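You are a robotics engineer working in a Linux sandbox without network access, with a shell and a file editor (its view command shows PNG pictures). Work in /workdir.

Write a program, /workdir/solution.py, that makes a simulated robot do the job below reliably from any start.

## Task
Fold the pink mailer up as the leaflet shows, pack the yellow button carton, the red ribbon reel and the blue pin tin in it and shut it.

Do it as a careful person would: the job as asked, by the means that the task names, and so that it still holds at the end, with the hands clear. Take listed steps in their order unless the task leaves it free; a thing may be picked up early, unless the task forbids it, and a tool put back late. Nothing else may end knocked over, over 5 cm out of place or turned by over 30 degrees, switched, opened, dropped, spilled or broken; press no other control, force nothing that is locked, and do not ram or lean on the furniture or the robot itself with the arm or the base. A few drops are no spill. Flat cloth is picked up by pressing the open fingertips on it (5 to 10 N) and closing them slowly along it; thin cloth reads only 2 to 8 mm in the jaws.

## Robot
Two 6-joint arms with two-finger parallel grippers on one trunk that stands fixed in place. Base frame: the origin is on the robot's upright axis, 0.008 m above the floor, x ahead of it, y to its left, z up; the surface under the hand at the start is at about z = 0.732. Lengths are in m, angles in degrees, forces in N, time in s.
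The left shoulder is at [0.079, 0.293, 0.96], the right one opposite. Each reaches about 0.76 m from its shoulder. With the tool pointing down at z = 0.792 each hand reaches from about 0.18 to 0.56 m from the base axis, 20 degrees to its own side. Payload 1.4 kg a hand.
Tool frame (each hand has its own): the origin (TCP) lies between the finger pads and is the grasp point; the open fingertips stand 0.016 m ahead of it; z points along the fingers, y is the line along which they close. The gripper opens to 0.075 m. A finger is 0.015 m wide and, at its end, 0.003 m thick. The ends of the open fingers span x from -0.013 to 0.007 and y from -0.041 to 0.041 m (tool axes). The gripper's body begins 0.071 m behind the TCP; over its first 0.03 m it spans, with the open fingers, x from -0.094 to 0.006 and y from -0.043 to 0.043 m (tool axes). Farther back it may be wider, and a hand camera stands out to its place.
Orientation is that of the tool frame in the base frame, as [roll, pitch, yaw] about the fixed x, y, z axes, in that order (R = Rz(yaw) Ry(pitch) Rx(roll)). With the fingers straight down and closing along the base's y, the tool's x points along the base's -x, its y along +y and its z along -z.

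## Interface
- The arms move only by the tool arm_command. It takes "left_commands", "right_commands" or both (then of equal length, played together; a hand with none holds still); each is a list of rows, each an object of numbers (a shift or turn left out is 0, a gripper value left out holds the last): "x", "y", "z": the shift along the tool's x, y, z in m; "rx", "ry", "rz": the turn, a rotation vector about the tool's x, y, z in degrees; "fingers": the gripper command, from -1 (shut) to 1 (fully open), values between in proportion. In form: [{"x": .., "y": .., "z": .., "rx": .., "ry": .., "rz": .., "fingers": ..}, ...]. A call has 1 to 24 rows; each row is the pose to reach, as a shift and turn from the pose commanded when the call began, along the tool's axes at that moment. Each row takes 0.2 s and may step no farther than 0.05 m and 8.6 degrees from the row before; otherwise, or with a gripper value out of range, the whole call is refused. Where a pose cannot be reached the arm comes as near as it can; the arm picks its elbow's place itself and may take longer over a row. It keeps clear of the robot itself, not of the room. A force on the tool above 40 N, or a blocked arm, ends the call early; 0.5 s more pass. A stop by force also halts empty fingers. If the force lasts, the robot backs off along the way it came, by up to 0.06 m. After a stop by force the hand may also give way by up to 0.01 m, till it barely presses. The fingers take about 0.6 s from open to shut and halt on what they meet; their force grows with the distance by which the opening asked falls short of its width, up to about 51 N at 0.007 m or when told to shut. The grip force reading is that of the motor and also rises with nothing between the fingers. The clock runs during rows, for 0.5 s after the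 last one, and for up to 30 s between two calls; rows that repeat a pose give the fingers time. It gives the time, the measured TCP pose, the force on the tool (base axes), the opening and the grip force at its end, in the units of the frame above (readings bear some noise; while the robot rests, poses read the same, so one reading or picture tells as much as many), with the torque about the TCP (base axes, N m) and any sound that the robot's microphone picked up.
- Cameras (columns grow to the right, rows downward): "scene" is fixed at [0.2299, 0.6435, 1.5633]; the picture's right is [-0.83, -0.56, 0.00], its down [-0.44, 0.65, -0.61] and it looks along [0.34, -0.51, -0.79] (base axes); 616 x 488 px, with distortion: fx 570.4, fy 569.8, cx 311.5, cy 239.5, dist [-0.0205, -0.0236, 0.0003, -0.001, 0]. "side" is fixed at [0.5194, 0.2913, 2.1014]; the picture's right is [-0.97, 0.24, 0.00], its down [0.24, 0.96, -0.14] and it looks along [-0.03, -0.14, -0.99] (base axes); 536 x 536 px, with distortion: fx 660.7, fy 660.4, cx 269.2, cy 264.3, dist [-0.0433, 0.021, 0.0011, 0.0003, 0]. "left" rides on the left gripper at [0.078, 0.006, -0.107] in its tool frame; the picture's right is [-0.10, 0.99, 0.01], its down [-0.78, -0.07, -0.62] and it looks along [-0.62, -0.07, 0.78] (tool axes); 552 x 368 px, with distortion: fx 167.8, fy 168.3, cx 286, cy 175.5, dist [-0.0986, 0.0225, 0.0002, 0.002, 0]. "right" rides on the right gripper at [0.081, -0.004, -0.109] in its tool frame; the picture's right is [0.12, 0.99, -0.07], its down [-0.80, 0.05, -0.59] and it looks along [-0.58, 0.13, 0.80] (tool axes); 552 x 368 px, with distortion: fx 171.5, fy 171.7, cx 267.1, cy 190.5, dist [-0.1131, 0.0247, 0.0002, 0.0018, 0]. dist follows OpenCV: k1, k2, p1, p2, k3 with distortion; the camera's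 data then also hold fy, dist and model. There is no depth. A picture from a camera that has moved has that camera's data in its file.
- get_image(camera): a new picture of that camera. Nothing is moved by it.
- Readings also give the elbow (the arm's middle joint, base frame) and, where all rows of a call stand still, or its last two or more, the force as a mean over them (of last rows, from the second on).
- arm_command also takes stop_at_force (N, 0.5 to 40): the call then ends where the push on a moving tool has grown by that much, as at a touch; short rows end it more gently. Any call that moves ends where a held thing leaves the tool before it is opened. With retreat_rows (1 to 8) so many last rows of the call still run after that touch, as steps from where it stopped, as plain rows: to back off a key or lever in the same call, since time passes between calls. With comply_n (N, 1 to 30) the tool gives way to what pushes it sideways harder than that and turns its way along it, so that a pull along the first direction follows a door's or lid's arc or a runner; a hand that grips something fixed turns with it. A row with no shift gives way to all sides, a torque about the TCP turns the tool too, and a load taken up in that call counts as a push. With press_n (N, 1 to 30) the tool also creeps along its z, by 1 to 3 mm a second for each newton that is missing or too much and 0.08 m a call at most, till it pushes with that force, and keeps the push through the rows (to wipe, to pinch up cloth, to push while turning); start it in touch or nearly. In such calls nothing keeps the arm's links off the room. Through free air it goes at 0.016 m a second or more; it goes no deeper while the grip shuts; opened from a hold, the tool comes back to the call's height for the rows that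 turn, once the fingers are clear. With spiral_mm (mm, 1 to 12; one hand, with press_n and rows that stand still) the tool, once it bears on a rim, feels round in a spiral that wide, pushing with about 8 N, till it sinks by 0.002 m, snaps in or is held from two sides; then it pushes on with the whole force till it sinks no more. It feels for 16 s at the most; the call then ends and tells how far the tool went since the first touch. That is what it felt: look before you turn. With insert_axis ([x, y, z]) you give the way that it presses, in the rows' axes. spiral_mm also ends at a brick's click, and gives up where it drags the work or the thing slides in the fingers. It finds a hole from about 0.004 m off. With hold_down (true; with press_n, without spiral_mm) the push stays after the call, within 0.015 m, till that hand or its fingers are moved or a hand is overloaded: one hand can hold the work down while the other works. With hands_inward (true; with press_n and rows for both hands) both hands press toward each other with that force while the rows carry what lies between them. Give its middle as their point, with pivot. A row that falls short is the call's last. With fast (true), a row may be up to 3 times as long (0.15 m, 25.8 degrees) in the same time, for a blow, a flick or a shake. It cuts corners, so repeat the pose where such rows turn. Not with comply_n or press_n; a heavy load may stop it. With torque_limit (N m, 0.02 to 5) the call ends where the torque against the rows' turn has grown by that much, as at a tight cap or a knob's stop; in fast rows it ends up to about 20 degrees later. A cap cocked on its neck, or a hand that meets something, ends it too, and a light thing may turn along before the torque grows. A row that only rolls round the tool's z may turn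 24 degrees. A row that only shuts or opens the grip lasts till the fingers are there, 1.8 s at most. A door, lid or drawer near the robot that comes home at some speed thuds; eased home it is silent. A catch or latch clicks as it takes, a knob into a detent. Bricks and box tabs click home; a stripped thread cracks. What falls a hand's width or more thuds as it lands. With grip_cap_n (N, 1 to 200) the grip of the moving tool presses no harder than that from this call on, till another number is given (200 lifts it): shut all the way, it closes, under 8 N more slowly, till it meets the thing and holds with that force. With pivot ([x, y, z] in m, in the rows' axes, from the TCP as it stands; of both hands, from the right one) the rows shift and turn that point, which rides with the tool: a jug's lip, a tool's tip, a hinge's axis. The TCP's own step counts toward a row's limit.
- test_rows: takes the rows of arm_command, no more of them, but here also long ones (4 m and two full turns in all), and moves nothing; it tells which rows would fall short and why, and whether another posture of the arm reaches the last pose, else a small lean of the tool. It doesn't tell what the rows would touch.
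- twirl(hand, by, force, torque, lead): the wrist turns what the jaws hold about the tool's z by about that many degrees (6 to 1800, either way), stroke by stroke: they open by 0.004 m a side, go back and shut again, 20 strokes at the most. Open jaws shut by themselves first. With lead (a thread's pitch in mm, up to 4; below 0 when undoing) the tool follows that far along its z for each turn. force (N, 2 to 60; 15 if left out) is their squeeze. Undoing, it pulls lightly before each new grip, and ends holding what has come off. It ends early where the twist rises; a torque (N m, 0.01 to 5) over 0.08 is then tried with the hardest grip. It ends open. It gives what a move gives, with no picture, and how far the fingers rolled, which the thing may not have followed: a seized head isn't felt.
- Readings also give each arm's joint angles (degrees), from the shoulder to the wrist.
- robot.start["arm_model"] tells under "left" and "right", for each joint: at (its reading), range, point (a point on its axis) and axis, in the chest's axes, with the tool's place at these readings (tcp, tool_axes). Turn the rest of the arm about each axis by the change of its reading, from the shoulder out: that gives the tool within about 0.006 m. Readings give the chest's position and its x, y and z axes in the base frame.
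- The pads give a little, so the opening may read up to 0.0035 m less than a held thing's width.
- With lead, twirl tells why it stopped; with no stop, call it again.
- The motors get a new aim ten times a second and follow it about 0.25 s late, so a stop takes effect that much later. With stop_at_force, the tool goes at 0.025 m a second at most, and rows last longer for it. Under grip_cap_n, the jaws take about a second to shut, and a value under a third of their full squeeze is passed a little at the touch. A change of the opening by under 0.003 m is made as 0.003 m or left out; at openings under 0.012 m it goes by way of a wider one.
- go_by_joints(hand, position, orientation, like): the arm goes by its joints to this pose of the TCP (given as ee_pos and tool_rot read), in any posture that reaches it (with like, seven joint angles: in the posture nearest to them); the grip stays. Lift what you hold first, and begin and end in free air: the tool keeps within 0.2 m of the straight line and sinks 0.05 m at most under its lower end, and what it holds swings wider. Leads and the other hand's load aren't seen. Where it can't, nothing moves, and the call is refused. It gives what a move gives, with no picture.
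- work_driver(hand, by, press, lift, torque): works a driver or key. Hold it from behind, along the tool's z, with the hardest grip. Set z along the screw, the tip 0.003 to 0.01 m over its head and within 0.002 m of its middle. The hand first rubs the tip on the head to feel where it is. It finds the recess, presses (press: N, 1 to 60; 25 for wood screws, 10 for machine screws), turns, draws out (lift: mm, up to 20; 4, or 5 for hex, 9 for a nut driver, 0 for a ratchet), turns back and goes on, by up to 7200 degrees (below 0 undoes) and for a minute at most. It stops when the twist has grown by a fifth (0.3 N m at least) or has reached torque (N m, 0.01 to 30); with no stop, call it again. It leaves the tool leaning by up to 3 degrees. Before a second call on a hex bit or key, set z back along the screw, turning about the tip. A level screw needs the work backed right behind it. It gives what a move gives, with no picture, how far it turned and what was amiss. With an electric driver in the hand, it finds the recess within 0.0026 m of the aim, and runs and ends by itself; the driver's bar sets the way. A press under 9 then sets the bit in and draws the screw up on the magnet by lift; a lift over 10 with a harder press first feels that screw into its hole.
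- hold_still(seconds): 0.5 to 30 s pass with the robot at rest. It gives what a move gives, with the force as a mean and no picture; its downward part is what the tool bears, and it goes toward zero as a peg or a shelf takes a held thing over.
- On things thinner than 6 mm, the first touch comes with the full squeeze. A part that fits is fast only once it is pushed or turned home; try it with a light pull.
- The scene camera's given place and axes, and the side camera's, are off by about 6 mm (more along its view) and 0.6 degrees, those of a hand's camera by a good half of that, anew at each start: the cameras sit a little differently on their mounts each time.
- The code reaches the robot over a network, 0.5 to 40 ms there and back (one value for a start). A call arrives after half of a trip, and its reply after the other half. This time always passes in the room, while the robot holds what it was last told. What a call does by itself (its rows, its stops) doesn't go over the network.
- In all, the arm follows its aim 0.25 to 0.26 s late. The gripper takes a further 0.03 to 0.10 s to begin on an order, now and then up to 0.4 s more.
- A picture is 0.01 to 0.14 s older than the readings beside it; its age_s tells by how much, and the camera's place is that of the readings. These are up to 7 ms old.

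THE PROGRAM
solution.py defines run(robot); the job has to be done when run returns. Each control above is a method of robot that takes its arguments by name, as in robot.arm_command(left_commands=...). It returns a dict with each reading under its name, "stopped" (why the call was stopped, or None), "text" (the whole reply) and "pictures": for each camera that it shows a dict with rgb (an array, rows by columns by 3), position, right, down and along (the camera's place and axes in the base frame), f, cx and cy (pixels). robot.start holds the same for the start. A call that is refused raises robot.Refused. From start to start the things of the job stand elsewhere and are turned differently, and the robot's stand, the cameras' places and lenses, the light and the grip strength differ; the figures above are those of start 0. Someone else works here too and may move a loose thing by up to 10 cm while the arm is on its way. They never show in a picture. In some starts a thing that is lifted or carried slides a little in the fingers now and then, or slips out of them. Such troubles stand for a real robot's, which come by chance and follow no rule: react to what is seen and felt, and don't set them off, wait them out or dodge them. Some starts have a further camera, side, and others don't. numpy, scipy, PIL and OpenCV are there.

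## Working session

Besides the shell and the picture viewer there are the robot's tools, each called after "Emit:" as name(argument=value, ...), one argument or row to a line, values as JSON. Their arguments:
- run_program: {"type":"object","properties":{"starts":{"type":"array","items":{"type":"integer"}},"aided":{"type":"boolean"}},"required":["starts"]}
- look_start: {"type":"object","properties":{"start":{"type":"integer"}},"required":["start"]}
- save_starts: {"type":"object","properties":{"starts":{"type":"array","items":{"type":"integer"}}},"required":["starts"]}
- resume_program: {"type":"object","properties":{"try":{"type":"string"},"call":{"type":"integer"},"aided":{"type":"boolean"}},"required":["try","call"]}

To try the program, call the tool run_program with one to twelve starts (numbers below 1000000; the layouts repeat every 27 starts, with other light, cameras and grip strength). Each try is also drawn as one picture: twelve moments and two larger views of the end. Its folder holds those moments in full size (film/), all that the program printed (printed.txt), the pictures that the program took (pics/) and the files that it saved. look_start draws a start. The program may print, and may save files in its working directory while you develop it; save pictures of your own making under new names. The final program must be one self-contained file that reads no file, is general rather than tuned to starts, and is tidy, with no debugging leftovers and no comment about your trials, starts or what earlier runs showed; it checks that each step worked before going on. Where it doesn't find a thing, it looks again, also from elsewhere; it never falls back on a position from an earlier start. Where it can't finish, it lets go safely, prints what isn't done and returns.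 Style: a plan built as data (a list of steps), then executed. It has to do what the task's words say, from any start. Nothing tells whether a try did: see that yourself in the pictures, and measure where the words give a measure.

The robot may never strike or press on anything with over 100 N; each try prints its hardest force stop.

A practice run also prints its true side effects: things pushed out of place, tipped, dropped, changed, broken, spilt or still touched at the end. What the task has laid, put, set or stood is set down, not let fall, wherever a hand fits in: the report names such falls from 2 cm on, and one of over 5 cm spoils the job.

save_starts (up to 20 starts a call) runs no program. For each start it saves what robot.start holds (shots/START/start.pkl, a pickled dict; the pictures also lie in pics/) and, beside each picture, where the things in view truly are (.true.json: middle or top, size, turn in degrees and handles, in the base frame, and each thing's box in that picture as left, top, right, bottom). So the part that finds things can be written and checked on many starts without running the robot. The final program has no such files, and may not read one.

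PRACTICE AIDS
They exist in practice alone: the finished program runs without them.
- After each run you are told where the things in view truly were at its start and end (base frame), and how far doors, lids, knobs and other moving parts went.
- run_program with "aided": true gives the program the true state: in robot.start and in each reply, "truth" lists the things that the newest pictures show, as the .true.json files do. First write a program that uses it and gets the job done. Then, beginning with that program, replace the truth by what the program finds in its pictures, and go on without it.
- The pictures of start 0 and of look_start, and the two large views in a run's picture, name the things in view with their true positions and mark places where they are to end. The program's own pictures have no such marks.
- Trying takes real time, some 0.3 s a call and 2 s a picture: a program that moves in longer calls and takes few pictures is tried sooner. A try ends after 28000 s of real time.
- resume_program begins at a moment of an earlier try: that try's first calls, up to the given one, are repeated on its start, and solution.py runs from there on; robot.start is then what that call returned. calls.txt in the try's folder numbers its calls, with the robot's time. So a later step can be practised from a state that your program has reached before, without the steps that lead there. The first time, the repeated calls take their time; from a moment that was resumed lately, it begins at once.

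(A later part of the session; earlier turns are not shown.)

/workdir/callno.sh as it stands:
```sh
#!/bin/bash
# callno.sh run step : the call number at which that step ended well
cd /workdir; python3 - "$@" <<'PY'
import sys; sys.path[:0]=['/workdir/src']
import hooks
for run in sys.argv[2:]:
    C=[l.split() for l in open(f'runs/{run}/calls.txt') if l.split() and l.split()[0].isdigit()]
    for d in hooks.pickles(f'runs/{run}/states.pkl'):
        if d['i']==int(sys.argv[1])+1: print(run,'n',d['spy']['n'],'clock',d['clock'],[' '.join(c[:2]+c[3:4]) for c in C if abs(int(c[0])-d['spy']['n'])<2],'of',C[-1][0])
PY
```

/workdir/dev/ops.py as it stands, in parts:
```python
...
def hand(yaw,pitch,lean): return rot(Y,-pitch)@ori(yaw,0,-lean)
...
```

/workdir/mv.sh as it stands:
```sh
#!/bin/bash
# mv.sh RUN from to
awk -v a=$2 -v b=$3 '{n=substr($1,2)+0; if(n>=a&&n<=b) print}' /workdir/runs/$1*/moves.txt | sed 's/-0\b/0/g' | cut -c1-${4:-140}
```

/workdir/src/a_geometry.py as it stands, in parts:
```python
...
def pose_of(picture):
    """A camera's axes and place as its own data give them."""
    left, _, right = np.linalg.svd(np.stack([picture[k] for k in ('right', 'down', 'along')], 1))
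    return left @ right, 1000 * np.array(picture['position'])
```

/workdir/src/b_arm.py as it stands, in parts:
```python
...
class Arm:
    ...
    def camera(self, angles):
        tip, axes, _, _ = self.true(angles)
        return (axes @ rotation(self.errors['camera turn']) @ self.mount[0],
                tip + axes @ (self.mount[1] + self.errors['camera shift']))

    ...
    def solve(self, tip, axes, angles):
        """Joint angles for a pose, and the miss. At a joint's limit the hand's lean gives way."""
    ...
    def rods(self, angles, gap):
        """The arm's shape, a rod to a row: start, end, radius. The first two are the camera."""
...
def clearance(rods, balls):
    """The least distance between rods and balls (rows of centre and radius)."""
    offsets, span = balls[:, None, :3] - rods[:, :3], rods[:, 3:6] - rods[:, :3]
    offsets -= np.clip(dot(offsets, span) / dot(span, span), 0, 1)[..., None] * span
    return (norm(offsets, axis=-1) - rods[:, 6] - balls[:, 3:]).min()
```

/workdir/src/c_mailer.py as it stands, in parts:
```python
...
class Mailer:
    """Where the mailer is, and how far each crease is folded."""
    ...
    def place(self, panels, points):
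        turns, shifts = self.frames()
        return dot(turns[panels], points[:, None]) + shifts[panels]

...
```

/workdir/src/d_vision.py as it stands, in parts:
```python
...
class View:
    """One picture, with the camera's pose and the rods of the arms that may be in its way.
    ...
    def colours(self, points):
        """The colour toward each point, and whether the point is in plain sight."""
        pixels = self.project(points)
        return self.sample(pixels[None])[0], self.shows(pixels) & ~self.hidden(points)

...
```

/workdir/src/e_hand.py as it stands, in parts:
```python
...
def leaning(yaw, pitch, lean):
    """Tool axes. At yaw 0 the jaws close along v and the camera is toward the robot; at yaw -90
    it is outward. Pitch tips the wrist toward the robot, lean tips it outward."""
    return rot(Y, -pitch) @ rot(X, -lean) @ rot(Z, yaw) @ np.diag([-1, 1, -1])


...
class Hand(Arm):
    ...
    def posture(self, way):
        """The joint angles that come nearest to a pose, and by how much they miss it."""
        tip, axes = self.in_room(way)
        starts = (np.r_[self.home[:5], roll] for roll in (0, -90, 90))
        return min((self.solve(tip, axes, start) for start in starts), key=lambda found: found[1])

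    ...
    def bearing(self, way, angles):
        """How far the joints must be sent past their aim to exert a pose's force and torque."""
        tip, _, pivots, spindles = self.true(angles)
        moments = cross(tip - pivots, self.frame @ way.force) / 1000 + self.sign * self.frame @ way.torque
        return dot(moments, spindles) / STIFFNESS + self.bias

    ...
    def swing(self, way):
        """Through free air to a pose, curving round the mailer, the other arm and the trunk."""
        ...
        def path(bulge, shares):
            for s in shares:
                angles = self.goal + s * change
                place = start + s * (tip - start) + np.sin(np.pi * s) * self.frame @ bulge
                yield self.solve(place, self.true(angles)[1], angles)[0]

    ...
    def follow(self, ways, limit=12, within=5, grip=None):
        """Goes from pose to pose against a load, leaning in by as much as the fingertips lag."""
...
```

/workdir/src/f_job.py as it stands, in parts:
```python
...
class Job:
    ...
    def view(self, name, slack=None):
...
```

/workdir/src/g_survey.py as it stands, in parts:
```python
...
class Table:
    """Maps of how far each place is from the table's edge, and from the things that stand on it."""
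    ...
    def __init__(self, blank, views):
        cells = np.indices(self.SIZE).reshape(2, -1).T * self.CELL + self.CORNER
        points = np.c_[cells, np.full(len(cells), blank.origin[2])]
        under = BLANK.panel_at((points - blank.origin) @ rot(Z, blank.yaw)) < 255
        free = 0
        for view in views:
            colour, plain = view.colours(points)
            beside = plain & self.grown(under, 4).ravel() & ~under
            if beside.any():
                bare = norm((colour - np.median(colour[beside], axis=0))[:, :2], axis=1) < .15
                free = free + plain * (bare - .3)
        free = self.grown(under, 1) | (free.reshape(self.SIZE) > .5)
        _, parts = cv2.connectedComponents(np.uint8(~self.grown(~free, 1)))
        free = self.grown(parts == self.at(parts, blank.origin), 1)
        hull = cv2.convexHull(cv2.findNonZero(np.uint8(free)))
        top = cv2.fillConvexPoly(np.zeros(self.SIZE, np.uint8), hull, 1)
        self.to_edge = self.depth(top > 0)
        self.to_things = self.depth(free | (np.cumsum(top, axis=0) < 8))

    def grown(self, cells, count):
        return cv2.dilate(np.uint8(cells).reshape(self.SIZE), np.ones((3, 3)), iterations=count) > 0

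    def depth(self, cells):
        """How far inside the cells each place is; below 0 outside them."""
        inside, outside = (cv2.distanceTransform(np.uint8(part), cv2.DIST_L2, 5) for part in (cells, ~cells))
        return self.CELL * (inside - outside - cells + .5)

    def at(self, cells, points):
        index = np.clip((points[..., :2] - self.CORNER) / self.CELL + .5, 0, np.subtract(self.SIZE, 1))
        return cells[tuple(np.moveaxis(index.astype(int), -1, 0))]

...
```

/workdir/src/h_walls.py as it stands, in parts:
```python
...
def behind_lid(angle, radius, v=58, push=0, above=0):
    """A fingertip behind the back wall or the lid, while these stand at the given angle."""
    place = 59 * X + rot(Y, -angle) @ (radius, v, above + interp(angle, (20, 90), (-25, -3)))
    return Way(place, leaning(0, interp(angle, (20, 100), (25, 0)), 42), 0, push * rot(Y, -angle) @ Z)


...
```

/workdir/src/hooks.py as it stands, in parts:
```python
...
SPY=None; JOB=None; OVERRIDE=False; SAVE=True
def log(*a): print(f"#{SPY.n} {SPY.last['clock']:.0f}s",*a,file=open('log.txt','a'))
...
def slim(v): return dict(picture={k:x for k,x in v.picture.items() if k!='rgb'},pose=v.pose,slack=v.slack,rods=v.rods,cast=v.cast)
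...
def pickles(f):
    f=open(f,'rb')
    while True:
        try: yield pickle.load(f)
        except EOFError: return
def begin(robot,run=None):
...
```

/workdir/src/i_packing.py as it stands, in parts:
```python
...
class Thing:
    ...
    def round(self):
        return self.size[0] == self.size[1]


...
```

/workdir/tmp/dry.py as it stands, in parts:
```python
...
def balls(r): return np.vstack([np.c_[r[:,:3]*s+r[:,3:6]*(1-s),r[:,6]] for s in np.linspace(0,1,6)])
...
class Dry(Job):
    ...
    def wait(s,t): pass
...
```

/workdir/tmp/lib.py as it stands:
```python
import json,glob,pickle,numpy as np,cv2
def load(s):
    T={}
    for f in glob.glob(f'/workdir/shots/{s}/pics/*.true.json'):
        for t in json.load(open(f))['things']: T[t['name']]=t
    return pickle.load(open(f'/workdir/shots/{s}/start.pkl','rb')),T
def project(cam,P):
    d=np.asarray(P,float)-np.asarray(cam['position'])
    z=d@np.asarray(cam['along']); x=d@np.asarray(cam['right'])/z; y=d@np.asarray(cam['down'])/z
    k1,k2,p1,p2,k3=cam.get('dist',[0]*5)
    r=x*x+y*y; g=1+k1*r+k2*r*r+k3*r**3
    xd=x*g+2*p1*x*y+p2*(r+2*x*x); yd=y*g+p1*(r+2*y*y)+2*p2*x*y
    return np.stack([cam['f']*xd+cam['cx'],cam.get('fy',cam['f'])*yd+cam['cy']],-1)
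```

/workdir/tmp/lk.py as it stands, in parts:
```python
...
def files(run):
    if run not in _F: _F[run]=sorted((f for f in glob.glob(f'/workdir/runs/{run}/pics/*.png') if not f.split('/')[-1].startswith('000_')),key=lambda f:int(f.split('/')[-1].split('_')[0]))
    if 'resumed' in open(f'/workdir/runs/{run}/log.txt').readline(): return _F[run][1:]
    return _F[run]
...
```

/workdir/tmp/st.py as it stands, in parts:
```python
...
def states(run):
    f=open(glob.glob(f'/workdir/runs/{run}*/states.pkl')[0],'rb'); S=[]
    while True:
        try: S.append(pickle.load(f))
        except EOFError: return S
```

```bash
cd /workdir; ./mv.sh 105_start5 400 456 120; n=$(grep -E "\[13\]" runs/105_start3/log.txt | cut -d' ' -f1 | tr -d '#'); echo; ./mv.sh 105_start3 $((n-32)) $n 120; grep click runs/105_start[35]/log.txt | cut -c1-100
```

```text
#400 raise_flat_side:196 r -11,82,90 e-2,3,-3 f1,-2,-1 g33 c2,4,0,1 Rtop=22
#401 raise_flat_side:196 r -8,80,85 e0,0,4 f1,-2,-3 g54 c2,4,0,1 Rinner=14 Rtop=35
#402 raise_flat_side:196 r -7,79,73 e0,-5,5 f1,-1,-4 g72 c2,4,0,1 Rbear=97 Rtop=51
#403 raise_flat_side:196 r -7,79,71 e1,-5,3 f2,-1,-4 g72 c2,4,0,1 Rtop=53
#404 raise_flat_side:196 r -7,83,67 e0,-1,-1 f1,0,-3 g72 c2,4,0,1 Rtop=59
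#405 raise_flat_side:196 r -7,79,59 e1,-3,2 f0,0,-3 g72 c2,4,0,1 Rbear=100 Rinner=22 Rtop=62
#406 roll_side:226 r -7,75,54 e2,-2,5 f1,0,-4 g57 c2,4,0,1 Rinner=44 Rtop=55
#407 roll_side:226 r -7,77,51 e2,0,2 f2,0,-4 g57 c2,4,0,1 Rbear=97 Rinner=56 Rtop=51
#408 roll_side:226 r -3,70,43 e8,-7,3 f0,2,-3 g48 c2,4,0,1 Rbear=89 Rinner=74 Router=88 Rtop=47
#409 roll_side:226 r -3,71,43 e8,-6,2 f-1,2,-2 g48 c2,4,0,1 
#410 roll_side:226 r -6,75,43 e4,-1,2 f-1,3,-2 g48 c2,4,0,0 Rinner=79 Rtop=45
#411 roll_side:226 r -9,74,44 e2,-3,10 f0,2,-5 g33 c2,4,0,0 Rinner=89 Rtop=41
#412 roll_side:226 r -9,75,40 e2,-3,6 f0,2,-6 g36 c2,4,0,0 Rinner=94 Rtop=38
#413 roll_side:226 r -8,76,39 e3,-2,5 f0,2,-6 g36 c2,4,0,0 
#414 roll_side:226 r -9,75,38 e3,-3,4 f0,2,-6 g36 c2,4,0,0 Rinner=98 Rtop=37
#415 roll_side:226 r -10,76,36 e2,-5,7 f-1,1,-8 g30 c2,4,0,0 Rinner=107 Rtop=33
#416 roll_side:226 r -10,76,37 e2,-5,7 f0,1,-9 g30 c2,4,0,0 
#417 roll_side:226 r -9,77,37 e3,-4,7 f0,2,-10 g30 c2,4,0,0 
#418 roll_side:226 r -9,78,36 e3,-3,7 f1,2,-11 g30 c2,4,0,0 
#419 roll_side:227 r -9,74,37 e0,-15,5 f1,2,0 g28 c2,4,0,0 Rinner=111 Rtop=32
#420 roll_side:229 r -8,75,37 e1,-15,5 f1,2,0 g26 c2,4,0,0 
#421 roll_side:231 r -11,75,39 e-2,-12,7 f2,-1,-1 g24 c2,4,0,0 Rtop=33
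#422 roll_side:232 r -10,77,40 e-1,-12,8 f1,0,-2 g22 c2,4,0,0 Rtop=36
#423 roll_side:234 r -10,81,38 e-1,-8,6 f0,1,-14 g22 c2,4,0,0 
#424 roll_side:234 r -11,82,37 e-2,-8,5 f-1,3,-14 g21 c2,4,0,0 Rinner=115 Rtop=38
#425 roll_side:234 r -10,84,37 e-1,-7,5 f-1,3,-14 g20 c2,4,0,0 Rtop=41
#426 roll_side:234 r -9,86,37 e0,-6,5 f-1,4,-14 g20 c2,4,0,0 back=78 Rtop=45
#427 roll_side:234 r -9,89,36 e0,-4,4 f-2,5,-13 g18 c2,4,0,0 Rinner=117 Rtop=49
#428 roll_side:234 r -9,90,36 e0,-3,4 f-2,6,-13 g15 c2,4,0,0 Rinner=124 Router=90 Rtop=51
#429 roll_side:234 r -9,92,36 e0,-2,4 f-3,6,-13 g15 c2,4,0,0 Rtop=55
#430 roll_side:229 r -9,84,35 e0,-5,3 f1,1,-1 g9 c2,4,0,0 
#431 roll_side:234 r -10,87,34 e-1,-2,2 f-1,2,-12 g9 c2,4,0,0 back=81
#432 roll_side:234 r -10,88,34 e-1,-3,2 f0,3,-13 g8 c2,3,0,0 Rtop=58
#433 roll_side:234 r -10,89,34 e-1,-2,2 f-1,3,-13 g10 c2,3,0,0 Rinner=120 Rtop=60
#434 roll_side:234 r -9,89,34 e0,-3,2 f-2,4,-13 g10 c2,3,0,0 
#435 roll_side:234 r -9,90,34 e0,-2,2 f-3,4,-13 g12 c2,3,0,0 Rtop=61
#436 roll_side:234 r -9,91,34 e0,-2,2 f-3,5,-13 g14 c2,3,0,0 
#437 roll_side:234 r -9,93,34 e0,-2,2 f-3,6,-12 g15 c2,3,0,0 Rinner=117 Rtop=63
#438 roll_side:229 r -9,83,34 e0,-6,2 f1,1,0 g8 c2,3,0,0 Rinner=120 Rtop=60
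#439 roll_side:234 r -11,87,33 e-2,-2,1 f0,2,-12 g8 c2,3,0,0 
#440 roll_side:234 r -10,88,32 e-1,-2,0 f-1,3,-12 g8 c2,3,0,0 
#441 roll_side:234 r -10,89,32 e-1,-2,0 f-1,4,-12 g10 c2,3,0,0 Rtop=61
#442 roll_side:234 r -10,89,32 e-1,-2,0 f-2,4,-12 g11 c2,3,0,0 Rinner=115 Rtop=64
#443 roll_side:234 r -10,90,32 e-1,-3,0 f-2,5,-12 g12 c2,3,0,0 Rtop=67
#444 roll_side:234 r -9,91,33 e0,-3,1 f-3,5,-12 g14 c2,3,0,0 Rinner=112
#445 roll_side:234 r -9,92,33 e0,-2,1 f-4,6,-12 g16 c2,3,0,0 Rtop=68
#446 roll_side:239 r -11,93,32 e-3,-2,1 f-1,7,-12 g18 c2,3,0,0 
#448 roll_side:242 r -12,94,33 e-3,-1,1 f-2,5,-8 g17 c1,2,0,-1 Rinner=115 Rtop=64
#449 roll_side:242 r -12,93,34 e-3,-2,2 f0,4,-4 g18 c1,2,0,-1 
#450 roll_side:242 r -12,92,33 e-3,-3,1 f1,2,-1 g18 c1,2,0,-1 
#451 roll_side:244 r -9,86,97 e0,-4,5 f0,0,-1 g36 c1,2,0,-1 Rbear=83 Rinner=72 Router=52 Rtop=39
#452 roll_side:245 r -1,192,130 e-1,2,0 f0,0,0 g0 c1,2,0,-1 

#457 roll_side:234 r -13,88,29 e-4,-2,-3 f-1,2,-11 g8 c2,3,0,0 Rtop=59
#458 roll_side:234 r -14,88,28 e-5,-3,-4 f-2,3,-11 g9 c2,3,0,0 Rtop=60
#459 roll_side:234 r -14,88,28 e-5,-3,-4 f-2,3,-11 g11 c2,3,0,0 Rinner=117 Rtop=62
#460 roll_side:234 r -14,89,29 e-5,-3,-3 f-3,4,-12 g13 c2,3,0,0 Rinner=115 Rtop=65
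#461 roll_side:234 r -14,91,29 e-5,-3,-3 f-4,4,-11 g14 c2,3,0,0 
#462 roll_side:234 r -14,92,30 e-5,-2,-2 f-4,5,-12 g17 c2,2,0,0 Rtop=67
#463 roll_side:229 r -12,86,30 e-3,-3,-2 f1,1,1 g8 c2,2,0,0 Rinner=120 Rtop=60
#464 roll_side:234 r -15,88,28 e-6,-1,-4 f-1,3,-11 g8 c2,2,0,0 
#465 roll_side:234 r -15,88,28 e-6,-2,-4 f-1,3,-11 g9 c2,2,0,0 
#466 roll_side:234 r -15,88,27 e-6,-3,-5 f-1,3,-11 g10 c2,2,0,0 Rinner=116 Rtop=64
#467 roll_side:234 r -15,89,28 e-6,-3,-4 f-2,3,-11 g12 c2,2,0,0 Rinner=111 Rtop=69
#468 roll_side:234 r -15,90,28 e-6,-3,-4 f-3,4,-11 g13 c2,2,0,0 Rinner=108 Rtop=72
#469 roll_side:234 r -15,91,29 e-6,-3,-3 f-3,4,-12 g15 c2,2,0,0 
#470 roll_side:234 r -14,92,29 e-5,-2,-3 f-3,5,-12 g17 c2,2,0,0 back=83 Rtop=74
#471 roll_side:229 r -12,86,29 e-3,-3,-3 f1,1,1 g8 c2,2,0,0 Rinner=119 Rtop=60
#472 roll_side:234 r -15,88,27 e-6,-1,-5 f-1,2,-10 g8 c2,2,0,0 
#473 roll_side:234 r -14,88,27 e-5,-2,-5 f-1,3,-11 g9 c2,2,0,0 Rtop=61
#474 roll_side:234 r -15,88,27 e-6,-3,-5 f-2,3,-11 g10 c2,2,0,0 Rinner=116 Rtop=64
#475 roll_side:234 r -16,89,26 e-7,-3,-6 f-2,4,-11 g11 c2,2,0,0 Rinner=111 Rtop=69
#476 roll_side:234 r -15,90,27 e-6,-3,-5 f-3,4,-11 g13 c2,2,0,0 Rinner=105 Rtop=75
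#477 roll_side:234 r -15,91,27 e-6,-2,-5 f-4,4,-11 g15 c2,2,0,0 Rinner=102 Rtop=78
#478 roll_side:234 r -15,93,27 e-6,-1,-5 f-4,5,-11 g18 c1,2,0,-1 Rtop=80
#479 roll_side:239 r -16,95,27 e-7,-1,-5 f-4,7,-11 g22 c1,1,0,-1 
#481 roll_side:242 r -18,95,29 e-9,0,-3 f-1,5,-7 g20 c0,0,0,-2 
#482 roll_side:242 r -18,94,29 e-9,-1,-3 f0,3,-3 g20 c0,0,0,-2 back=86
#483 roll_side:242 r -17,93,29 e-8,-2,-3 f0,2,0 g20 c0,0,0,-2 
#484 roll_side:244 r -4,87,97 e5,-2,5 f-1,-1,-1 g36 c1,1,0,-1 Rtop=78
#485 roll_side:245 r -1,193,129 e-1,3,-1 f0,-1,0 g0 c1,1,0,-1 
runs/105_start3/log.txt:#478 496s EXTRA {'heard': 'click, click'}
```

```bash
cd /workdir; cat > tmp/rolls.py <<'E'
import glob,re,sys
for d in sorted(sum((glob.glob(f'runs/{a}*') for a in sys.argv[1:]),[])):
    try: M=open(d+'/moves.txt').read().splitlines(); L=open(d+'/log.txt').read().splitlines()
    except: continue
    clicks={int(l.split()[0][1:]):l.count('click') for l in L if "'heard'" in l and 'click' in l}
    A={}; on=False
    for l in M:
        p=l.split(); n=int(p[0][1:])
        if ('raise_' in p[1] or 'roll_side' in p[1]) and not on: on=True; n0=n; b0=A.get('back'); s=p[2].upper(); tops=[]; backs=[]
        A.update({k:int(v) for k,v in re.findall(r'(\w+)=(-?\d+)',l)})
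        if on:
            if A.get(s+'inner',0)>95: tops.append(A.get(s+'top')); backs.append(A.get('back'))
            if not('raise_' in p[1] or 'roll_side' in p[1]) or l is M[-1]:
                on=False; print(d[5:],s,'back',b0,'at pinch',backs[:1],'mintop',min(tops or [0]),'calls',n-n0,'clicks',[(k-n0,v) for k,v in clicks.items() if n0<=k<=n],'end',A.get(s+'outer'),A.get(s+'top'),A.get('back'))
E
python3 tmp/rolls.py 09 10
```

```text
091_start0 L back 84 at pinch [84] mintop 69 calls 65 clicks [] end 42 50 84
091_start0 L back 84 at pinch [] mintop 0 calls 23 clicks [] end 41 50 81
091_start20 L back 82 at pinch [82] mintop 69 calls 33 clicks [(25, 2)] end 90 81 87
091_start20 R back 87 at pinch [87] mintop 70 calls 68 clicks [] end 38 56 87
091_start20 R back 87 at pinch [] mintop 0 calls 24 clicks [] end 40 56 87
098_start7 L back 85 at pinch [80] mintop 22 calls 88 clicks [] end 52 39 83
099_start7 L back None at pinch [80] mintop 64 calls 34 clicks [(26, 2)] end 90 73 87
099_start7 R back 87 at pinch [87] mintop 72 calls 41 clicks [(33, 2)] end 89 84 87
100_start12 L back 78 at pinch [78] mintop 46 calls 64 clicks [(55, 2)] end 90 74 87
100_start12 R back 87 at pinch [87] mintop 69 calls 41 clicks [(33, 2)] end 88 83 87
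102_start0 L back 80 at pinch [77] mintop 15 calls 98 clicks [(45, 2), (76, 2)] end 52 32 80
102_start20 L back 80 at pinch [] mintop 0 calls 3 clicks [] end None None 80
102_start20 L back 77 at pinch [77] mintop 53 calls 59 clicks [(51, 2)] end 90 75 87
102_start20 R back 87 at pinch [87] mintop 69 calls 37 clicks [(29, 2)] end 90 84 87
102_start24 L back 82 at pinch [82] mintop 69 calls 34 clicks [(26, 2)] end 90 80 87
102_start24 R back 87 at pinch [87] mintop 74 calls 39 clicks [(31, 2)] end 89 80 87
102_start5 L back 82 at pinch [] mintop 0 calls 9 clicks [] end None None 82
102_start5 L back 78 at pinch [] mintop 0 calls 7 clicks [] end None None 78
102_start5 L back 78 at pinch [] mintop 0 calls 8 clicks [] end None None 78
103_start0 L back None at pinch [77] mintop 49 calls 56 clicks [(44, 2)] end 88 80 86
105_start3 R back 78 at pinch [78] mintop 47 calls 63 clicks [(51, 2)] end 90 78 86
105_start5 R back 75 at pinch [75] mintop 0 calls 128 clicks [] end 52 41 81
105_start6 R back 77 at pinch [77] mintop 48 calls 55 clicks [(43, 2)] end 90 78 87
105_start6 L back 87 at pinch [87] mintop 70 calls 47 clicks [(35, 2)] end 89 92 87
```

```bash
cd /workdir; ./callno.sh 6 105_start5; cat > solution.py <<'E'
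import sys; sys.path[:0]=['/workdir/src']
import hooks
from hooks import *
def run(robot):
    job,i=hooks.begin(robot,'105'); hooks.OVERRIDE=True; hand,R=job.hands.values(); A=hooks.SPY.ang
    def see(): job.view('scene'); job.view('side'); return '%.1f %.1f %.0f %.0f'%(A['back'],A['lid'],A['left back ear'],A['right back ear'])
    log('start',see())
    for top,push,t in ((141,4,28),(144,9,5),(148,15,5),(148,15,28)):
        now=72
        hand.swing(behind_lid(now, 190, 190)); hand.go(behind_lid(now,190),behind_lid(90,176,push=1.2),speed=80)
        hand.go(behind_lid(102, 165, 58, 1.5), behind_lid(115, 120, 58, 2), behind_lid(122, 80, 50, 3), speed=60)
        hand.go(behind_lid(130, 56, 30, 3))
        hand.follow([behind_lid(top, 55, 30, push)], limit=30, within=4)
        a=see(); hand.job.wait(t)
        hand.go(behind_lid(128, 55, 30), behind_lid(118, 90, 50), behind_lid(108, 150), behind_lid(95, 175),speed=80)
        hand.go(behind_lid(76, 175),speed=25); hand.go(behind_lid(70, 190, 190), speed=80)
        log(top,push,t,'held',a,'free',see())
E
```

```text
105_start5 n 240 clock 252.8 ['239 252.9 get_image', '240 253.0 get_image', '241 255.7 arm_command'] of 518
```

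Emit:
resume_program(
  try="105_start5",
  call=240,
  aided=true,
)

```text
start 5: the program ran to its end; ended at 401 s after 61 calls; force stops 0; side effects: notions mailer right side is still touched; picture: runs/108_start5/film.png
truly, at the start (base frame, m): pink mailer middle [0.387, 0.133, 0.736], turned -100.0 degrees; yellow button carton middle [0.31, -0.183, 0.751], turned -65.0 degrees; pink mailer inside top [0.391, 0.132, 0.737], turned -100.0 degrees; red ribbon reel middle [0.465, -0.143, 0.752], turned 70.0 degrees; blue pin tin middle [0.367, -0.157, 0.75], turned 99.0 degrees; pink mailer front wall middle [0.299, 0.149, 0.736], turned to 0.0 degrees (shut 90.0, open 0.0); pink mailer right front ear middle [0.279, 0.035, 0.736], turned to -0.0 degrees (shut 90.0, open 0.0); pink mailer right outer wall middle [0.365, 0.01, 0.736], turned to -0.0 degrees (shut 90.0, open 0.0); pink mailer left front ear middle [0.321, 0.264, 0.736], turned to -0.0 degrees (shut 90.0, open 0.0); pink mailer right wall top middle [0.359, -0.024, 0.736], turned to 0.0 degrees (shut 90.0, open 0.0); pink mailer back wall middle [0.477, 0.117, 0.736], turned to -0.0 degrees (shut 90.0, open 0.0); pink mailer left outer wall middle [0.41, 0.256, 0.736], turned to -0.0 degrees (shut 90.0, open 0.0); notions board middle [0.382, -0.157, 0.739], turned 110.0 degrees; pink mailer right inner wall middle [0.353, -0.058, 0.736], turned to 0.0 degrees (shut 90.0, open 0.0); pink mailer right back ear middle [0.454, 0.003, 0.736], turned to 0.0 degrees (shut 90.0, open 0.0); pink mailer left wall top middle [0.416, 0.29, 0.736], turned to 0.0 degrees (shut 90.0, open 0.0)
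truly, at the end (base frame, m): pink mailer middle [0.368, 0.142, 0.736], turned -95.0 degrees; yellow button carton middle [0.31, -0.183, 0.751], turned -65.0 degrees; pink mailer inside top [0.372, 0.141, 0.737], turned -95.0 degrees; red ribbon reel middle [0.465, -0.143, 0.752], turned 70.0 degrees; blue pin tin middle [0.367, -0.157, 0.75], turned 99.0 degrees; pink mailer right wall top middle [0.354, -0.018, 0.736], turned to 0.4 degrees (shut 90.0, open 0.0); pink mailer right outer wall middle [0.357, 0.017, 0.736], turned to -0.0 degrees (shut 90.0, open 0.0); pink mailer right inner wall middle [0.351, -0.052, 0.736], turned to -0.0 degrees (shut 90.0, open 0.0); pink mailer right front ear middle [0.292, 0.032, 0.765], turned to -0.5 degrees (shut 90.0, open 0.0); pink mailer right back ear middle [0.426, 0.022, 0.766], turned to -21.6 degrees (shut 90.0, open 0.0); pink mailer right lid wing middle [0.414, 0.032, 0.857], turned to 0.2 degrees (shut 90.0, open 0.0); pink mailer left lid wing middle [0.433, 0.242, 0.857], turned to 0.0 degrees (shut 90.0, open 0.0); pink mailer front wall middle [0.303, 0.148, 0.766], turned to 77.8 degrees (shut 90.0, open 0.0); pink mailer back wall middle [0.426, 0.136, 0.767], turned to 90.9 degrees (shut 90.0, open 0.0); notions board middle [0.382, -0.157, 0.739], turned 110.0 degrees; pink mailer lid middle [0.423, 0.137, 0.856], turned to 1.5 degrees (shut 90.0, open 0.0)
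truly, parts that move: pink mailer front wall turns from 90 (shut) to 0 (open) degrees: 0 at the start, 0 to 139.5 on the way, 77.8 at the end; pink mailer right front ear turns from 90 (shut) to 0 (open) degrees: -0 at the start, -9.6 to -0 on the way, -0.5 at the end; pink mailer right outer wall turns from 90 (shut) to 0 (open) degrees: -0 at the start, -0 to 2.2 on the way, -0 at the end; pink mailer left front ear turns from 90 (shut) to 0 (open) degrees: -0 at the start, -9.6 to -0 on the way, -0.5 at the end; pink mailer right wall top turns from 90 (shut) to 0 (open) degrees: 0 at the start, 0 to 0.4 on the way, 0.4 at the end; pink mailer back wall turns from 90 (shut) to 0 (open) degrees: -0 at the start, -0 to 151.3 on the way, 90.9 at the end; pink mailer left outer wall turns from 90 (shut) to 0 (open) degrees: -0 at the start, -0 to 0.4 on the way, -0 at the end; pink mailer right inner wall turns from 90 (shut) to 0 (open) degrees: 0 at the start, 0 to 0 on the way, -0 at the end
```

```bash
cd /workdir; cat runs/108*/log.txt | cut -c1-200; cut -c1-110 runs/108*/moves.txt | grep -E ' l (1[0-9]|[0-9]|2[0-9]),'
```

```text
#240 253s resumed 7 252.8 0.0,0.0,0.0,0.1,0.0,0.0
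#242 253s start 78.8 2.2 -1 -1
#256 302s 141 4 28 held 140.1 1.9 -7 -7 free 83.0 1.4 -12 -0
#269 326s 144 9 5 held 140.6 1.6 -6 -7 free 85.3 1.4 -22 -6
#285 352s 148 15 5 held 148.0 2.1 -27 -27 free 89.0 1.5 -35 -16
#301 401s 148 15 28 held 149.5 4.4 -33 -33 free 90.9 1.5 -42 -22
#245 - l 6,51,66 e-13,1,-4 f-1,-0,-0 g0 c1,1,0,0 back=132
#246 - l 18,30,45 e-7,-0,-0 f-1,-0,-2 g0 c1,1,0,0 back=136
#247 - l 17,27,40 e-1,-3,3 f-2,0,-4 g0 c1,1,0,0 back=138 Rbear=-4
#248 - l 16,27,38 e-2,-3,1 f-2,1,-3 g0 c1,1,0,0 Lbear=-6 Rbear=-7
#259 - l 5,51,66 e-14,1,-4 f-1,-0,0 g0 c1,1,0,0 back=132
#260 - l 18,30,45 e-7,0,-0 f-2,-0,-2 g0 c1,1,0,0 back=135
#261 - l 13,29,36 e-3,-1,1 f-5,-0,-8 g0 c0,2,0,0 back=140 Lbear=-5 Rbear=-6
#272 - l 5,51,65 e-14,1,-4 f-0,0,0 g0 c0,2,0,0 back=132 Lbear=-6
#273 - l 15,31,43 e-10,1,-2 f-1,-1,-1 g0 c0,2,0,0 back=138
#274 - l 7,30,33 e-7,0,1 f-7,-2,-13 g0 c0,2,0,0 back=144 Lbear=-13 Rbear=-13
#275 - l 6,30,31 e-8,0,-1 f-6,-2,-12 g0 c0,2,0,0 Lbear=-20 Rbear=-20
#276 - l 8,30,31 e-6,0,-1 f-6,0,-14 g0 c0,2,0,0 back=147 Lbear=-24 Rbear=-24
#277 - l 8,31,30 e-6,1,-2 f-6,1,-15 g0 c0,2,0,0 
#288 - l 4,51,65 e-15,1,-4 f-0,-0,0 g0 c0,2,0,0 back=132 Lbear=-16
#289 - l 12,31,42 e-13,1,-3 f-1,-0,-1 g0 c0,2,0,0 back=141
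#290 - l 4,30,31 e-10,0,-1 f-7,-1,-13 g0 c0,2,0,0 back=147 Lbear=-21 Rbear=-21
#291 - l 4,31,30 e-10,1,-1 f-6,-2,-12 g0 c0,2,0,0 Lbear=-27 Rbear=-27
#292 - l 4,31,30 e-10,1,-2 f-5,-1,-12 g0 c0,2,0,0 Lbear=-30 Rbear=-30
#293 - l 5,31,30 e-9,1,-2 f-5,-0,-12 g0 c0,2,0,0 back=150 Lbear=-33 Rbear=-33
```

```bash
cd /workdir; ./mv.sh 105_start6 432 452 110; ./mv.sh 105_start3 490 496 110; cat > tmp/t5.py <<'E'
from dry import *
import dry as D
for P in ((388,157,6),(400,80,0),(372,235,10),(430,30,0)):
  for side in HANDS:
    j=Dry(R); j.mailer=j.frame=Mailer(np.array([*P[:2],740.]),P[2]); h=j.hands[side]; o=h.other
    qo=o.posture(CLAMP)[0]; lo=o.bearing(CLAMP.but(force=-12*Z),qo); out=[]
    for w in (Way((-8, 90, 65), leaning(-90, 17, -3),0,-30*Z),Way((-8, 90, 65), leaning(-90, 17, -3),0,-22*Z),Way((-8, 90, 65), leaning(-60, 22, -3),0,-30*Z),Way((-20, 90, 65), leaning(-45, 22, 0),0,-30*Z), Way((-9, 89.4 + .27 * 24, 32), leaning(0, 24, -24), 0, -12 * Z, 2.4 * X)):
        q=h.posture(w)[0]; l=h.bearing(w,q); r=[]
        for a,b in ((q,qo),(q+l,qo),(q+l,qo+lo)):
            A,B=h.rods(a,0),o.rods(b,2); c=np.array([[clearance(x[None],balls(y[None])) for y in B] for x in A]); r.append(f'{c.min():.0f}')
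        k=np.unravel_index(c.argmin(),c.shape); out.append('/'.join(r)+f'({k[0]},{k[1]})')
    print(P,side[0],*out)
E
cd tmp; OMP_NUM_THREADS=1 python3 t5.py
```

```text
#432 roll_side:234 r -12,93,31 e-3,0,-1 f-3,3,-11 g13 c1,0,1,1 Rinner=105 Rtop=76
#433 roll_side:234 r -13,94,31 e-4,1,-1 f-3,4,-11 g15 c1,0,1,1 Rinner=102 Rtop=79
#434 roll_side:234 r -12,95,32 e-3,1,0 f-3,5,-11 g17 c1,0,1,1 
#435 roll_side:239 r -13,97,33 e-4,1,1 f-4,6,-12 g20 c1,0,1,1 Rtop=80
#437 roll_side:242 r -14,95,34 e-5,0,2 f0,5,-8 g19 c1,-1,2,0 back=87
#438 roll_side:242 r -14,95,34 e-5,0,2 f0,4,-4 g19 c1,-1,1,0 
#439 roll_side:242 r -12,93,34 e-3,-2,2 f0,2,-2 g19 c1,-1,1,0 
#440 roll_side:244 r -6,89,94 e3,-1,2 f0,-1,-1 g36 c1,-1,1,0 Rtop=78
#441 roll_side:245 r 0,192,130 e0,2,0 f0,-1,0 g0 c1,-1,1,0 
#446 lock_side:253 r -7,89,85 e1,-1,0 f0,0,0 g0 c0,-2,2,0 
#447 lock_side:254 r -7,90,73 e0,0,1 f0,0,0 g0 c0,-2,2,0 
#448 lock_side:254 r -8,91,66 e0,1,-1 f0,0,0 g0 c0,-2,2,0 
#449 lock_side:256 r -7,90,62 e1,0,-3 f0,0,-11 g0 c0,-2,0,1 
#450 lock_side:256 r -10,89,58 e-2,-1,-7 f0,1,-19 g0 c0,-2,0,1 Rinner=92 Rtop=88
#451 lock_side:256 r -12,91,52 e-4,1,-13 f0,2,-24 g0 c0,-2,0,1 Rinner=89 Rtop=91
#452 lock_side:257 r -5,90,108 e3,0,1 f0,0,0 g0 c0,-2,1,1 Rtop=90
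#490 lock_side:253 r -7,90,88 e1,0,3 f0,0,-1 g0 c0,0,0,0 
#491 lock_side:254 r -7,95,71 e0,4,-1 f-1,0,1 g0 c0,0,0,0 
#492 lock_side:254 r -11,93,65 e-3,3,-2 f-1,0,0 g0 c0,0,0,0 
#493 lock_side:256 r -13,92,62 e-5,2,-3 f0,0,-11 g0 c0,0,0,0 
#494 lock_side:256 r -14,92,60 e-6,2,-5 f0,1,-21 g0 c0,0,0,0 Rinner=96 Rtop=85
#495 lock_side:256 r -14,92,59 e0,0,0 f0,0,0 g0 c0,0,0,0 Rinner=92 Rtop=89
#496 - r -14,92,58 e0,0,0 f0,0,0 g0 c0,0,0,0 
(388, 157, 6) l 17/22/40(17,17) 17/28/40(17,17) 14/32/48(17,17) 26/46/66(3,3) 9/7/23(17,17)
(388, 157, 6) r 17/-3/-4(17,3) 17/-20/4(17,6) 14/0/5(17,3) 26/14/23(17,3) 6/-1/0(17,3)
(400, 80, 0) l 15/14/36(17,17) 15/21/32(17,17) 14/23/43(17,17) 26/43/62(17,17) 6/1/22(17,17)
(400, 80, 0) r 17/-14/8(17,3) 17/-12/20(17,6) 14/-7/18(17,3) 26/13/37(17,3) -1/-7/5(17,3)
(372, 235, 10) l 17/30/50(17,17) 17/25/52(17,17) 14/27/49(3,6) 26/36/64(3,6) 18/17/33(17,17)
(372, 235, 10) r 23/16/10(17,3) 23/-9/-6(17,3) 16/18/10(17,3) 26/22/16(17,3) 25/13/9(17,3)
(430, 30, 0) l 17/6/40(17,17) 17/11/33(17,17) 14/14/46(17,17) 26/34/64(17,17) 4/-4/25(17,17)
(430, 30, 0) r 17/-7/24(17,6) 17/-4/30(17,17) 14/1/35(17,6) 26/20/53(17,6) 2/-7/21(17,3)
```

```bash
cd /workdir; cat tmp/lk.py | head -30; ls runs/105_start15/pics | head -24 | tr '\n' ' '; cat runs/105_start15/pics/0*_right.json | head -c 700; echo; for d in runs/09[5-9]* runs/10*; do if [ -s $d/cal.txt ]; then echo -n "$d "; fi; done
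```

```text
"""offline looks: L=looks(run); views(run,d); draw"""
import sys,pickle,glob,time; sys.path[:0]=['/workdir/src','/workdir/tmp']
from hooks import *
def looks(run): return list(pickles(f'/workdir/runs/{run}/looks.pkl'))
_F={}
def files(run):
    if run not in _F: _F[run]=sorted((f for f in glob.glob(f'/workdir/runs/{run}/pics/*.png') if not f.split('/')[-1].startswith('000_')),key=lambda f:int(f.split('/')[-1].split('_')[0]))
    if 'resumed' in open(f'/workdir/runs/{run}/log.txt').readline(): return _F[run][1:]
    return _F[run]
def views(run,d):
    V=[]
    for v in d['views']:
        f=files(run)[v['picture']['n']]; p=dict(v['picture'],rgb=cv2.imread(f)[...,::-1]); V.append(View(p,v['pose'],v['slack'],v['rods'],v['cast'])); V[-1].name=f.split('_')[-1][:-4]
    return V
def draw(view,m,size=460,zoom=2):
    im=cv2.resize(view.picture['rgb'][...,::-1],None,fx=zoom,fy=zoom,interpolation=cv2.INTER_CUBIC); e=Edges(view,m); o,c=e.search(2)
    for q,s,k in zip(e.pixel,e.outline,c): cv2.circle(im,(int(q[0]*zoom+1),int(q[1]*zoom+1)),1,((255,0,0) if s else (0,160,0)) if k>.3 else (0,255,255),-1)
    x,y=np.clip(view.project(m.origin+30*Z)*zoom-size/2,0,np.array(im.shape[1::-1])-size).astype(int)
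    return im[y:y+size,x:x+size]
if __name__=='__main__':
    run=sys.argv[1]; L=looks(run); ims=[]
    for n in sys.argv[2:]:
        d=min(L,key=lambda d:abs(d['n']-int(n))); ims.append(np.hstack([draw(v,d['true'] or d['after'],400,1.5) for v in views(run,d)]))
    cv2.imwrite('/workdir/tmp/a.png',np.vstack(ims))
000_left.json 000_left.png 000_right.json 000_right.png 000_scene.json 000_scene.png 000_side.json 000_side.png 001_scene.json 001_scene.png 002_right.json 002_right.png 003_left.json 003_left.png 004_side.json 004_side.png 009_left.json 009_left.png 011_left.json 011_left.png 014_left.json 014_left.png 016_left.json 016_left.png {"position": [0.2848, -0.1525, 1.0442], "right": [-0.0074, 1.0, 0.0047], "down": [0.7449, 0.0024, 0.6672], "along": [0.6671, 0.0084, -0.7449], "f": 180.1, "cx": 270.5, "cy": 179.0, "fy": 179.2, "dist": [-0.1201, 0.0313, -0.0005, -0.0013, 0], "model": "radial", "age_s": 0.034}{"position": [0.2849, -0.1525, 1.0441], "right": [-0.0073, 1.0, 0.0048], "down": [0.7447, 0.0023, 0.6673], "along": [0.6673, 0.0084, -0.7448], "f": 180.1, "cx": 270.5, "cy": 179.0, "fy": 179.2, "dist": [-0.1201, 0.0313, -0.0005, -0.0013, 0], "model": "radial", "age_s": 0.047}{"position": [0.2847, -0.0204, 1.0463], "right": [0.0047, 0.9994, 0.0342], "down": [0.7384, -0.0266, 0.6739], "along": [0.6744, 0.0221, -0.738], "f"
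runs/096_start0 runs/096_start24 runs/096_start7 runs/100_start0 runs/100_start12 runs/100_start20 runs/100_start24 runs/100_start5 runs/102_start0 runs/102_start15 runs/102_start20 runs/102_start24 runs/102_start5 runs/102_start6 runs/105_start15 runs/105_start23 runs/105_start3 runs/105_start5 runs/105_start6 runs/105_start8 
```

```bash
cd /workdir; cat > tmp/tv.py <<'E'
"""rebuilds the calibration views of old runs -> tmp/tv/RUN.pkl"""
from lk import *
import json,os
from multiprocessing import Pool
def make(run):
    j=next(pickles(f'/workdir/runs/{run}/states.pkl'))['job']; m=j.mailer; F=files(run); out=[]
    F=F[len(glob.glob(f'/workdir/runs/{run}/pics/000_*.png')):]
    for f in F[:35]:
        side=f.split('_')[-1][:-4]
        if side not in HANDS: break
        h=j.hands[side]; p=dict(json.load(open(f[:-3]+'json')),rgb=cv2.imread(f)[...,::-1]); A,e=pose_of(p); ax=A@h.mount[0].T; tip=e-ax@h.mount[1]
        E=h.errors; h.errors={k:0*v for k,v in E.items()}; q=min((h.solve(tip,ax,np.r_[h.home[:5],r]) for r in(0,-90,90)),key=lambda t:t[1])[0]; h.errors=E
        j.frame=Mailer(np.clip(m.origin,(370,60,0),(410,120,np.inf)),0); o=h.other
        v=View(p,h.camera(q),(.5,2),np.vstack([h.rods(q,75)[2:],o.rods(o.posture(PARK.but((0,50,60)))[0],0)]),j.casts[side])
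        fit(m,[v],np.zeros(19),(6,4,2)); out.append((f,dict(slim(v),pose=(v.axes,v.eye))))
    pickle.dump((m,out),open(f'/workdir/tmp/tv/{run}.pkl','wb')); return run,len(out)
if __name__=='__main__':
    os.makedirs('/workdir/tmp/tv',exist_ok=True); print(Pool(2).map(make,sys.argv[1:]))
E
cd tmp; OMP_NUM_THREADS=1 python3 tv.py 096_start7 100_start0 100_start12 100_start20 100_start24 105_start{15,23,3,5,6,8}
cat > tm.py <<'E'
from lk import *
def cviews(f):
    m,out=pickle.load(open(f,'rb')); return m,[View(dict(v['picture'],rgb=cv2.imread(g)[...,::-1]),v['pose'],v['slack'],v['rods'],v['cast']) for g,v in out]
if __name__=='__main__':
  ims=[]
  for f in sorted(glob.glob('/workdir/tmp/tv/*.pkl')):
    m,V=cviews(f); cells=np.indices(Table.SIZE).reshape(2,-1).T*6+Table.CORNER; P=np.c_[cells,np.full(len(cells),m.origin[2])]
    C=[]; RGB=[]
    for v in V:
        c,p=v.colours(P); C.append(np.where(p[:,None],c,np.nan))
    C=np.nanmedian(C,0).reshape(*Table.SIZE,3); C=np.nan_to_num(C)
    g=C[...,2]/.35-C[...,0]; im=np.uint8(np.clip(np.exp(np.dstack([g+C[...,1],g,g+C[...,0]]))-8,0,255))
    im=np.ascontiguousarray(cv2.resize(im,None,fx=2,fy=2,interpolation=0)[::-1,::-1]); cv2.putText(im,f.split('/')[-1][4:-4],(5,15),0,.5,(0,255,255)); ims.append(im)
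    q=m.origin+rot(Z,m.yaw)@(150,-160,0); print(f[-10:],C[tuple(np.int32((q[:2]-Table.CORNER)/6))].round(2).tolist())
  ims+=[0*im]*(-len(ims)%4); cv2.imwrite('/workdir/tmp/a.png',np.vstack([np.hstack(ims[i:i+4]) for i in range(0,len(ims),4)]))
E
python3 tm.py 2>/dev/null | cut -c1-90
```

```text
[('096_start7', 35), ('100_start0', 35), ('100_start12', 35), ('100_start20', 35), ('100_start24', 35), ('105_start15', 35), ('105_start23', 35), ('105_start3', 35), ('105_start5', 35), ('105_start6', 35), ('105_start8', 35)]
start7.pkl [-0.17000000178813934, -0.07999999821186066, 1.6799999475479126]
start0.pkl [-0.12999999523162842, -0.11999999731779099, 1.809999942779541]
tart12.pkl [-0.1599999964237213, -0.12999999523162842, 1.690000057220459]
tart20.pkl [-0.12999999523162842, -0.18000000715255737, 1.5700000524520874]
tart24.pkl [-0.12999999523162842, -0.10000000149011612, 1.7799999713897705]
tart15.pkl [-0.1899999976158142, -0.05999999865889549, 1.6699999570846558]
tart23.pkl [-0.27000001072883606, -0.11999999731779099, 1.6699999570846558]
start3.pkl [-0.1599999964237213, -0.07000000029802322, 1.7200000286102295]
start5.pkl [-0.18000000715255737, -0.029999999329447746, 1.7300000190734863]
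start6.pkl [-0.17000000178813934, -0.09000000357627869, 1.7200000286102295]
start8.pkl [-0.25999999046325684, -0.05999999865889549, 1.7000000476837158]
```

View /workdir/tmp/a.png

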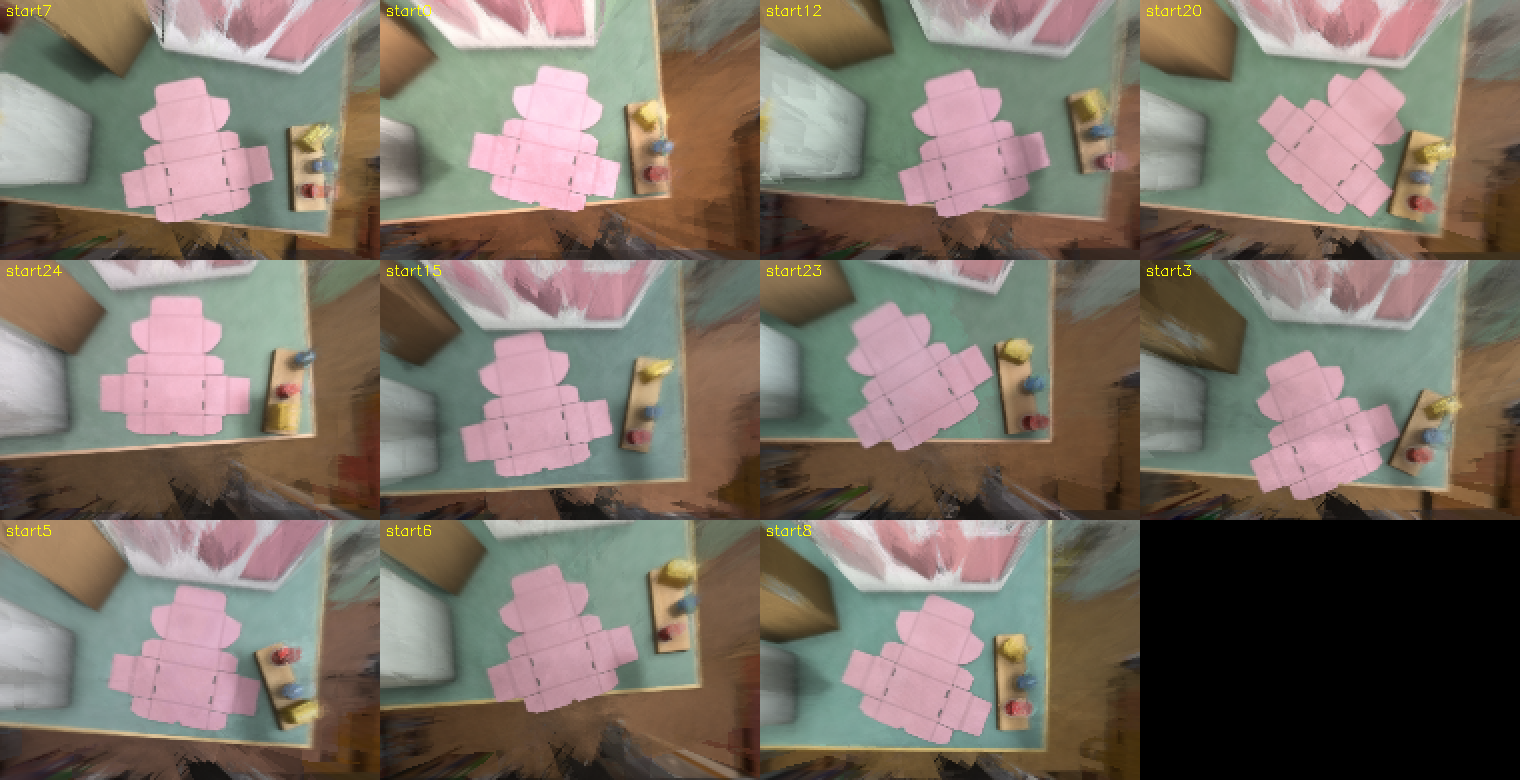

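```bash
cd /workdir; python3 - <<'E'
import re
p='src/g_survey.py'; s=open(p).read()
a=s.index("        free = 0\n"); b=s.index("    def grown")
s=s[:a]+'''        colour, plain = map(np.array, zip(*(view.colours(points) for view in views)))
        hue = np.ma.median(np.ma.array(colour[..., :2], mask=np.dstack([~plain] * 2)), axis=0).filled(1)
        usual = np.median(hue[self.grown(under, 4).ravel() & ~under], axis=0)
        bare = (norm(hue - usual, axis=1) < .2) & (hue @ usual > .62 * usual @ usual)
        blank_cells = self.grown(under, 1)
        _, parts = cv2.connectedComponents(np.uint8(~self.grown(~(blank_cells.ravel() | bare), 1)))
        free = self.grown(parts == self.at(parts, blank.origin), 1)
        hull = cv2.convexHull(cv2.findNonZero(np.uint8(free & ~blank_cells)))
        top = cv2.fillConvexPoly(np.zeros(self.SIZE, np.uint8), hull, 1)
        self.to_edge = self.depth(top > 0)
        self.to_things = self.depth(free | (np.cumsum(top, axis=0) < 8))

'''+s[b:]
open(p,'w').write(s)
E
cat > tmp/tm2.py <<'E'
from tm import *
ims=[]
for f in sorted(glob.glob('/workdir/tmp/tv/*.pkl')):
    m,V=cviews(f); T=Table(m,V); pickle.dump((m,T),open(f[:-3]+'tab','wb'))
    im=np.zeros(T.SIZE+(3,),np.uint8); im[T.to_edge>0]=(60,140,60); im[T.to_things<0]=(40,40,120)
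    im=cv2.resize(im,None,fx=2,fy=2,interpolation=0)
    for p in m.place(BLANK.panel[BLANK.cut],BLANK.point[BLANK.cut]):
        q=((p[:2]-T.CORNER)/T.CELL+.5)*2; cv2.circle(im,(int(q[1]),int(q[0])),0,(255,255,255),-1)
    im=np.ascontiguousarray(im[::-1,::-1]); cv2.putText(im,f.split('/')[-1][4:-4],(5,15),0,.5,(0,255,255)); ims.append(im)
ims+=[0*im]*(-len(ims)%4); cv2.imwrite('/workdir/tmp/a.png',np.vstack([np.hstack(ims[i:i+4]) for i in range(0,len(ims),4)]))
E
cd tmp; python3 tm2.py
```

```text
(no output)
```

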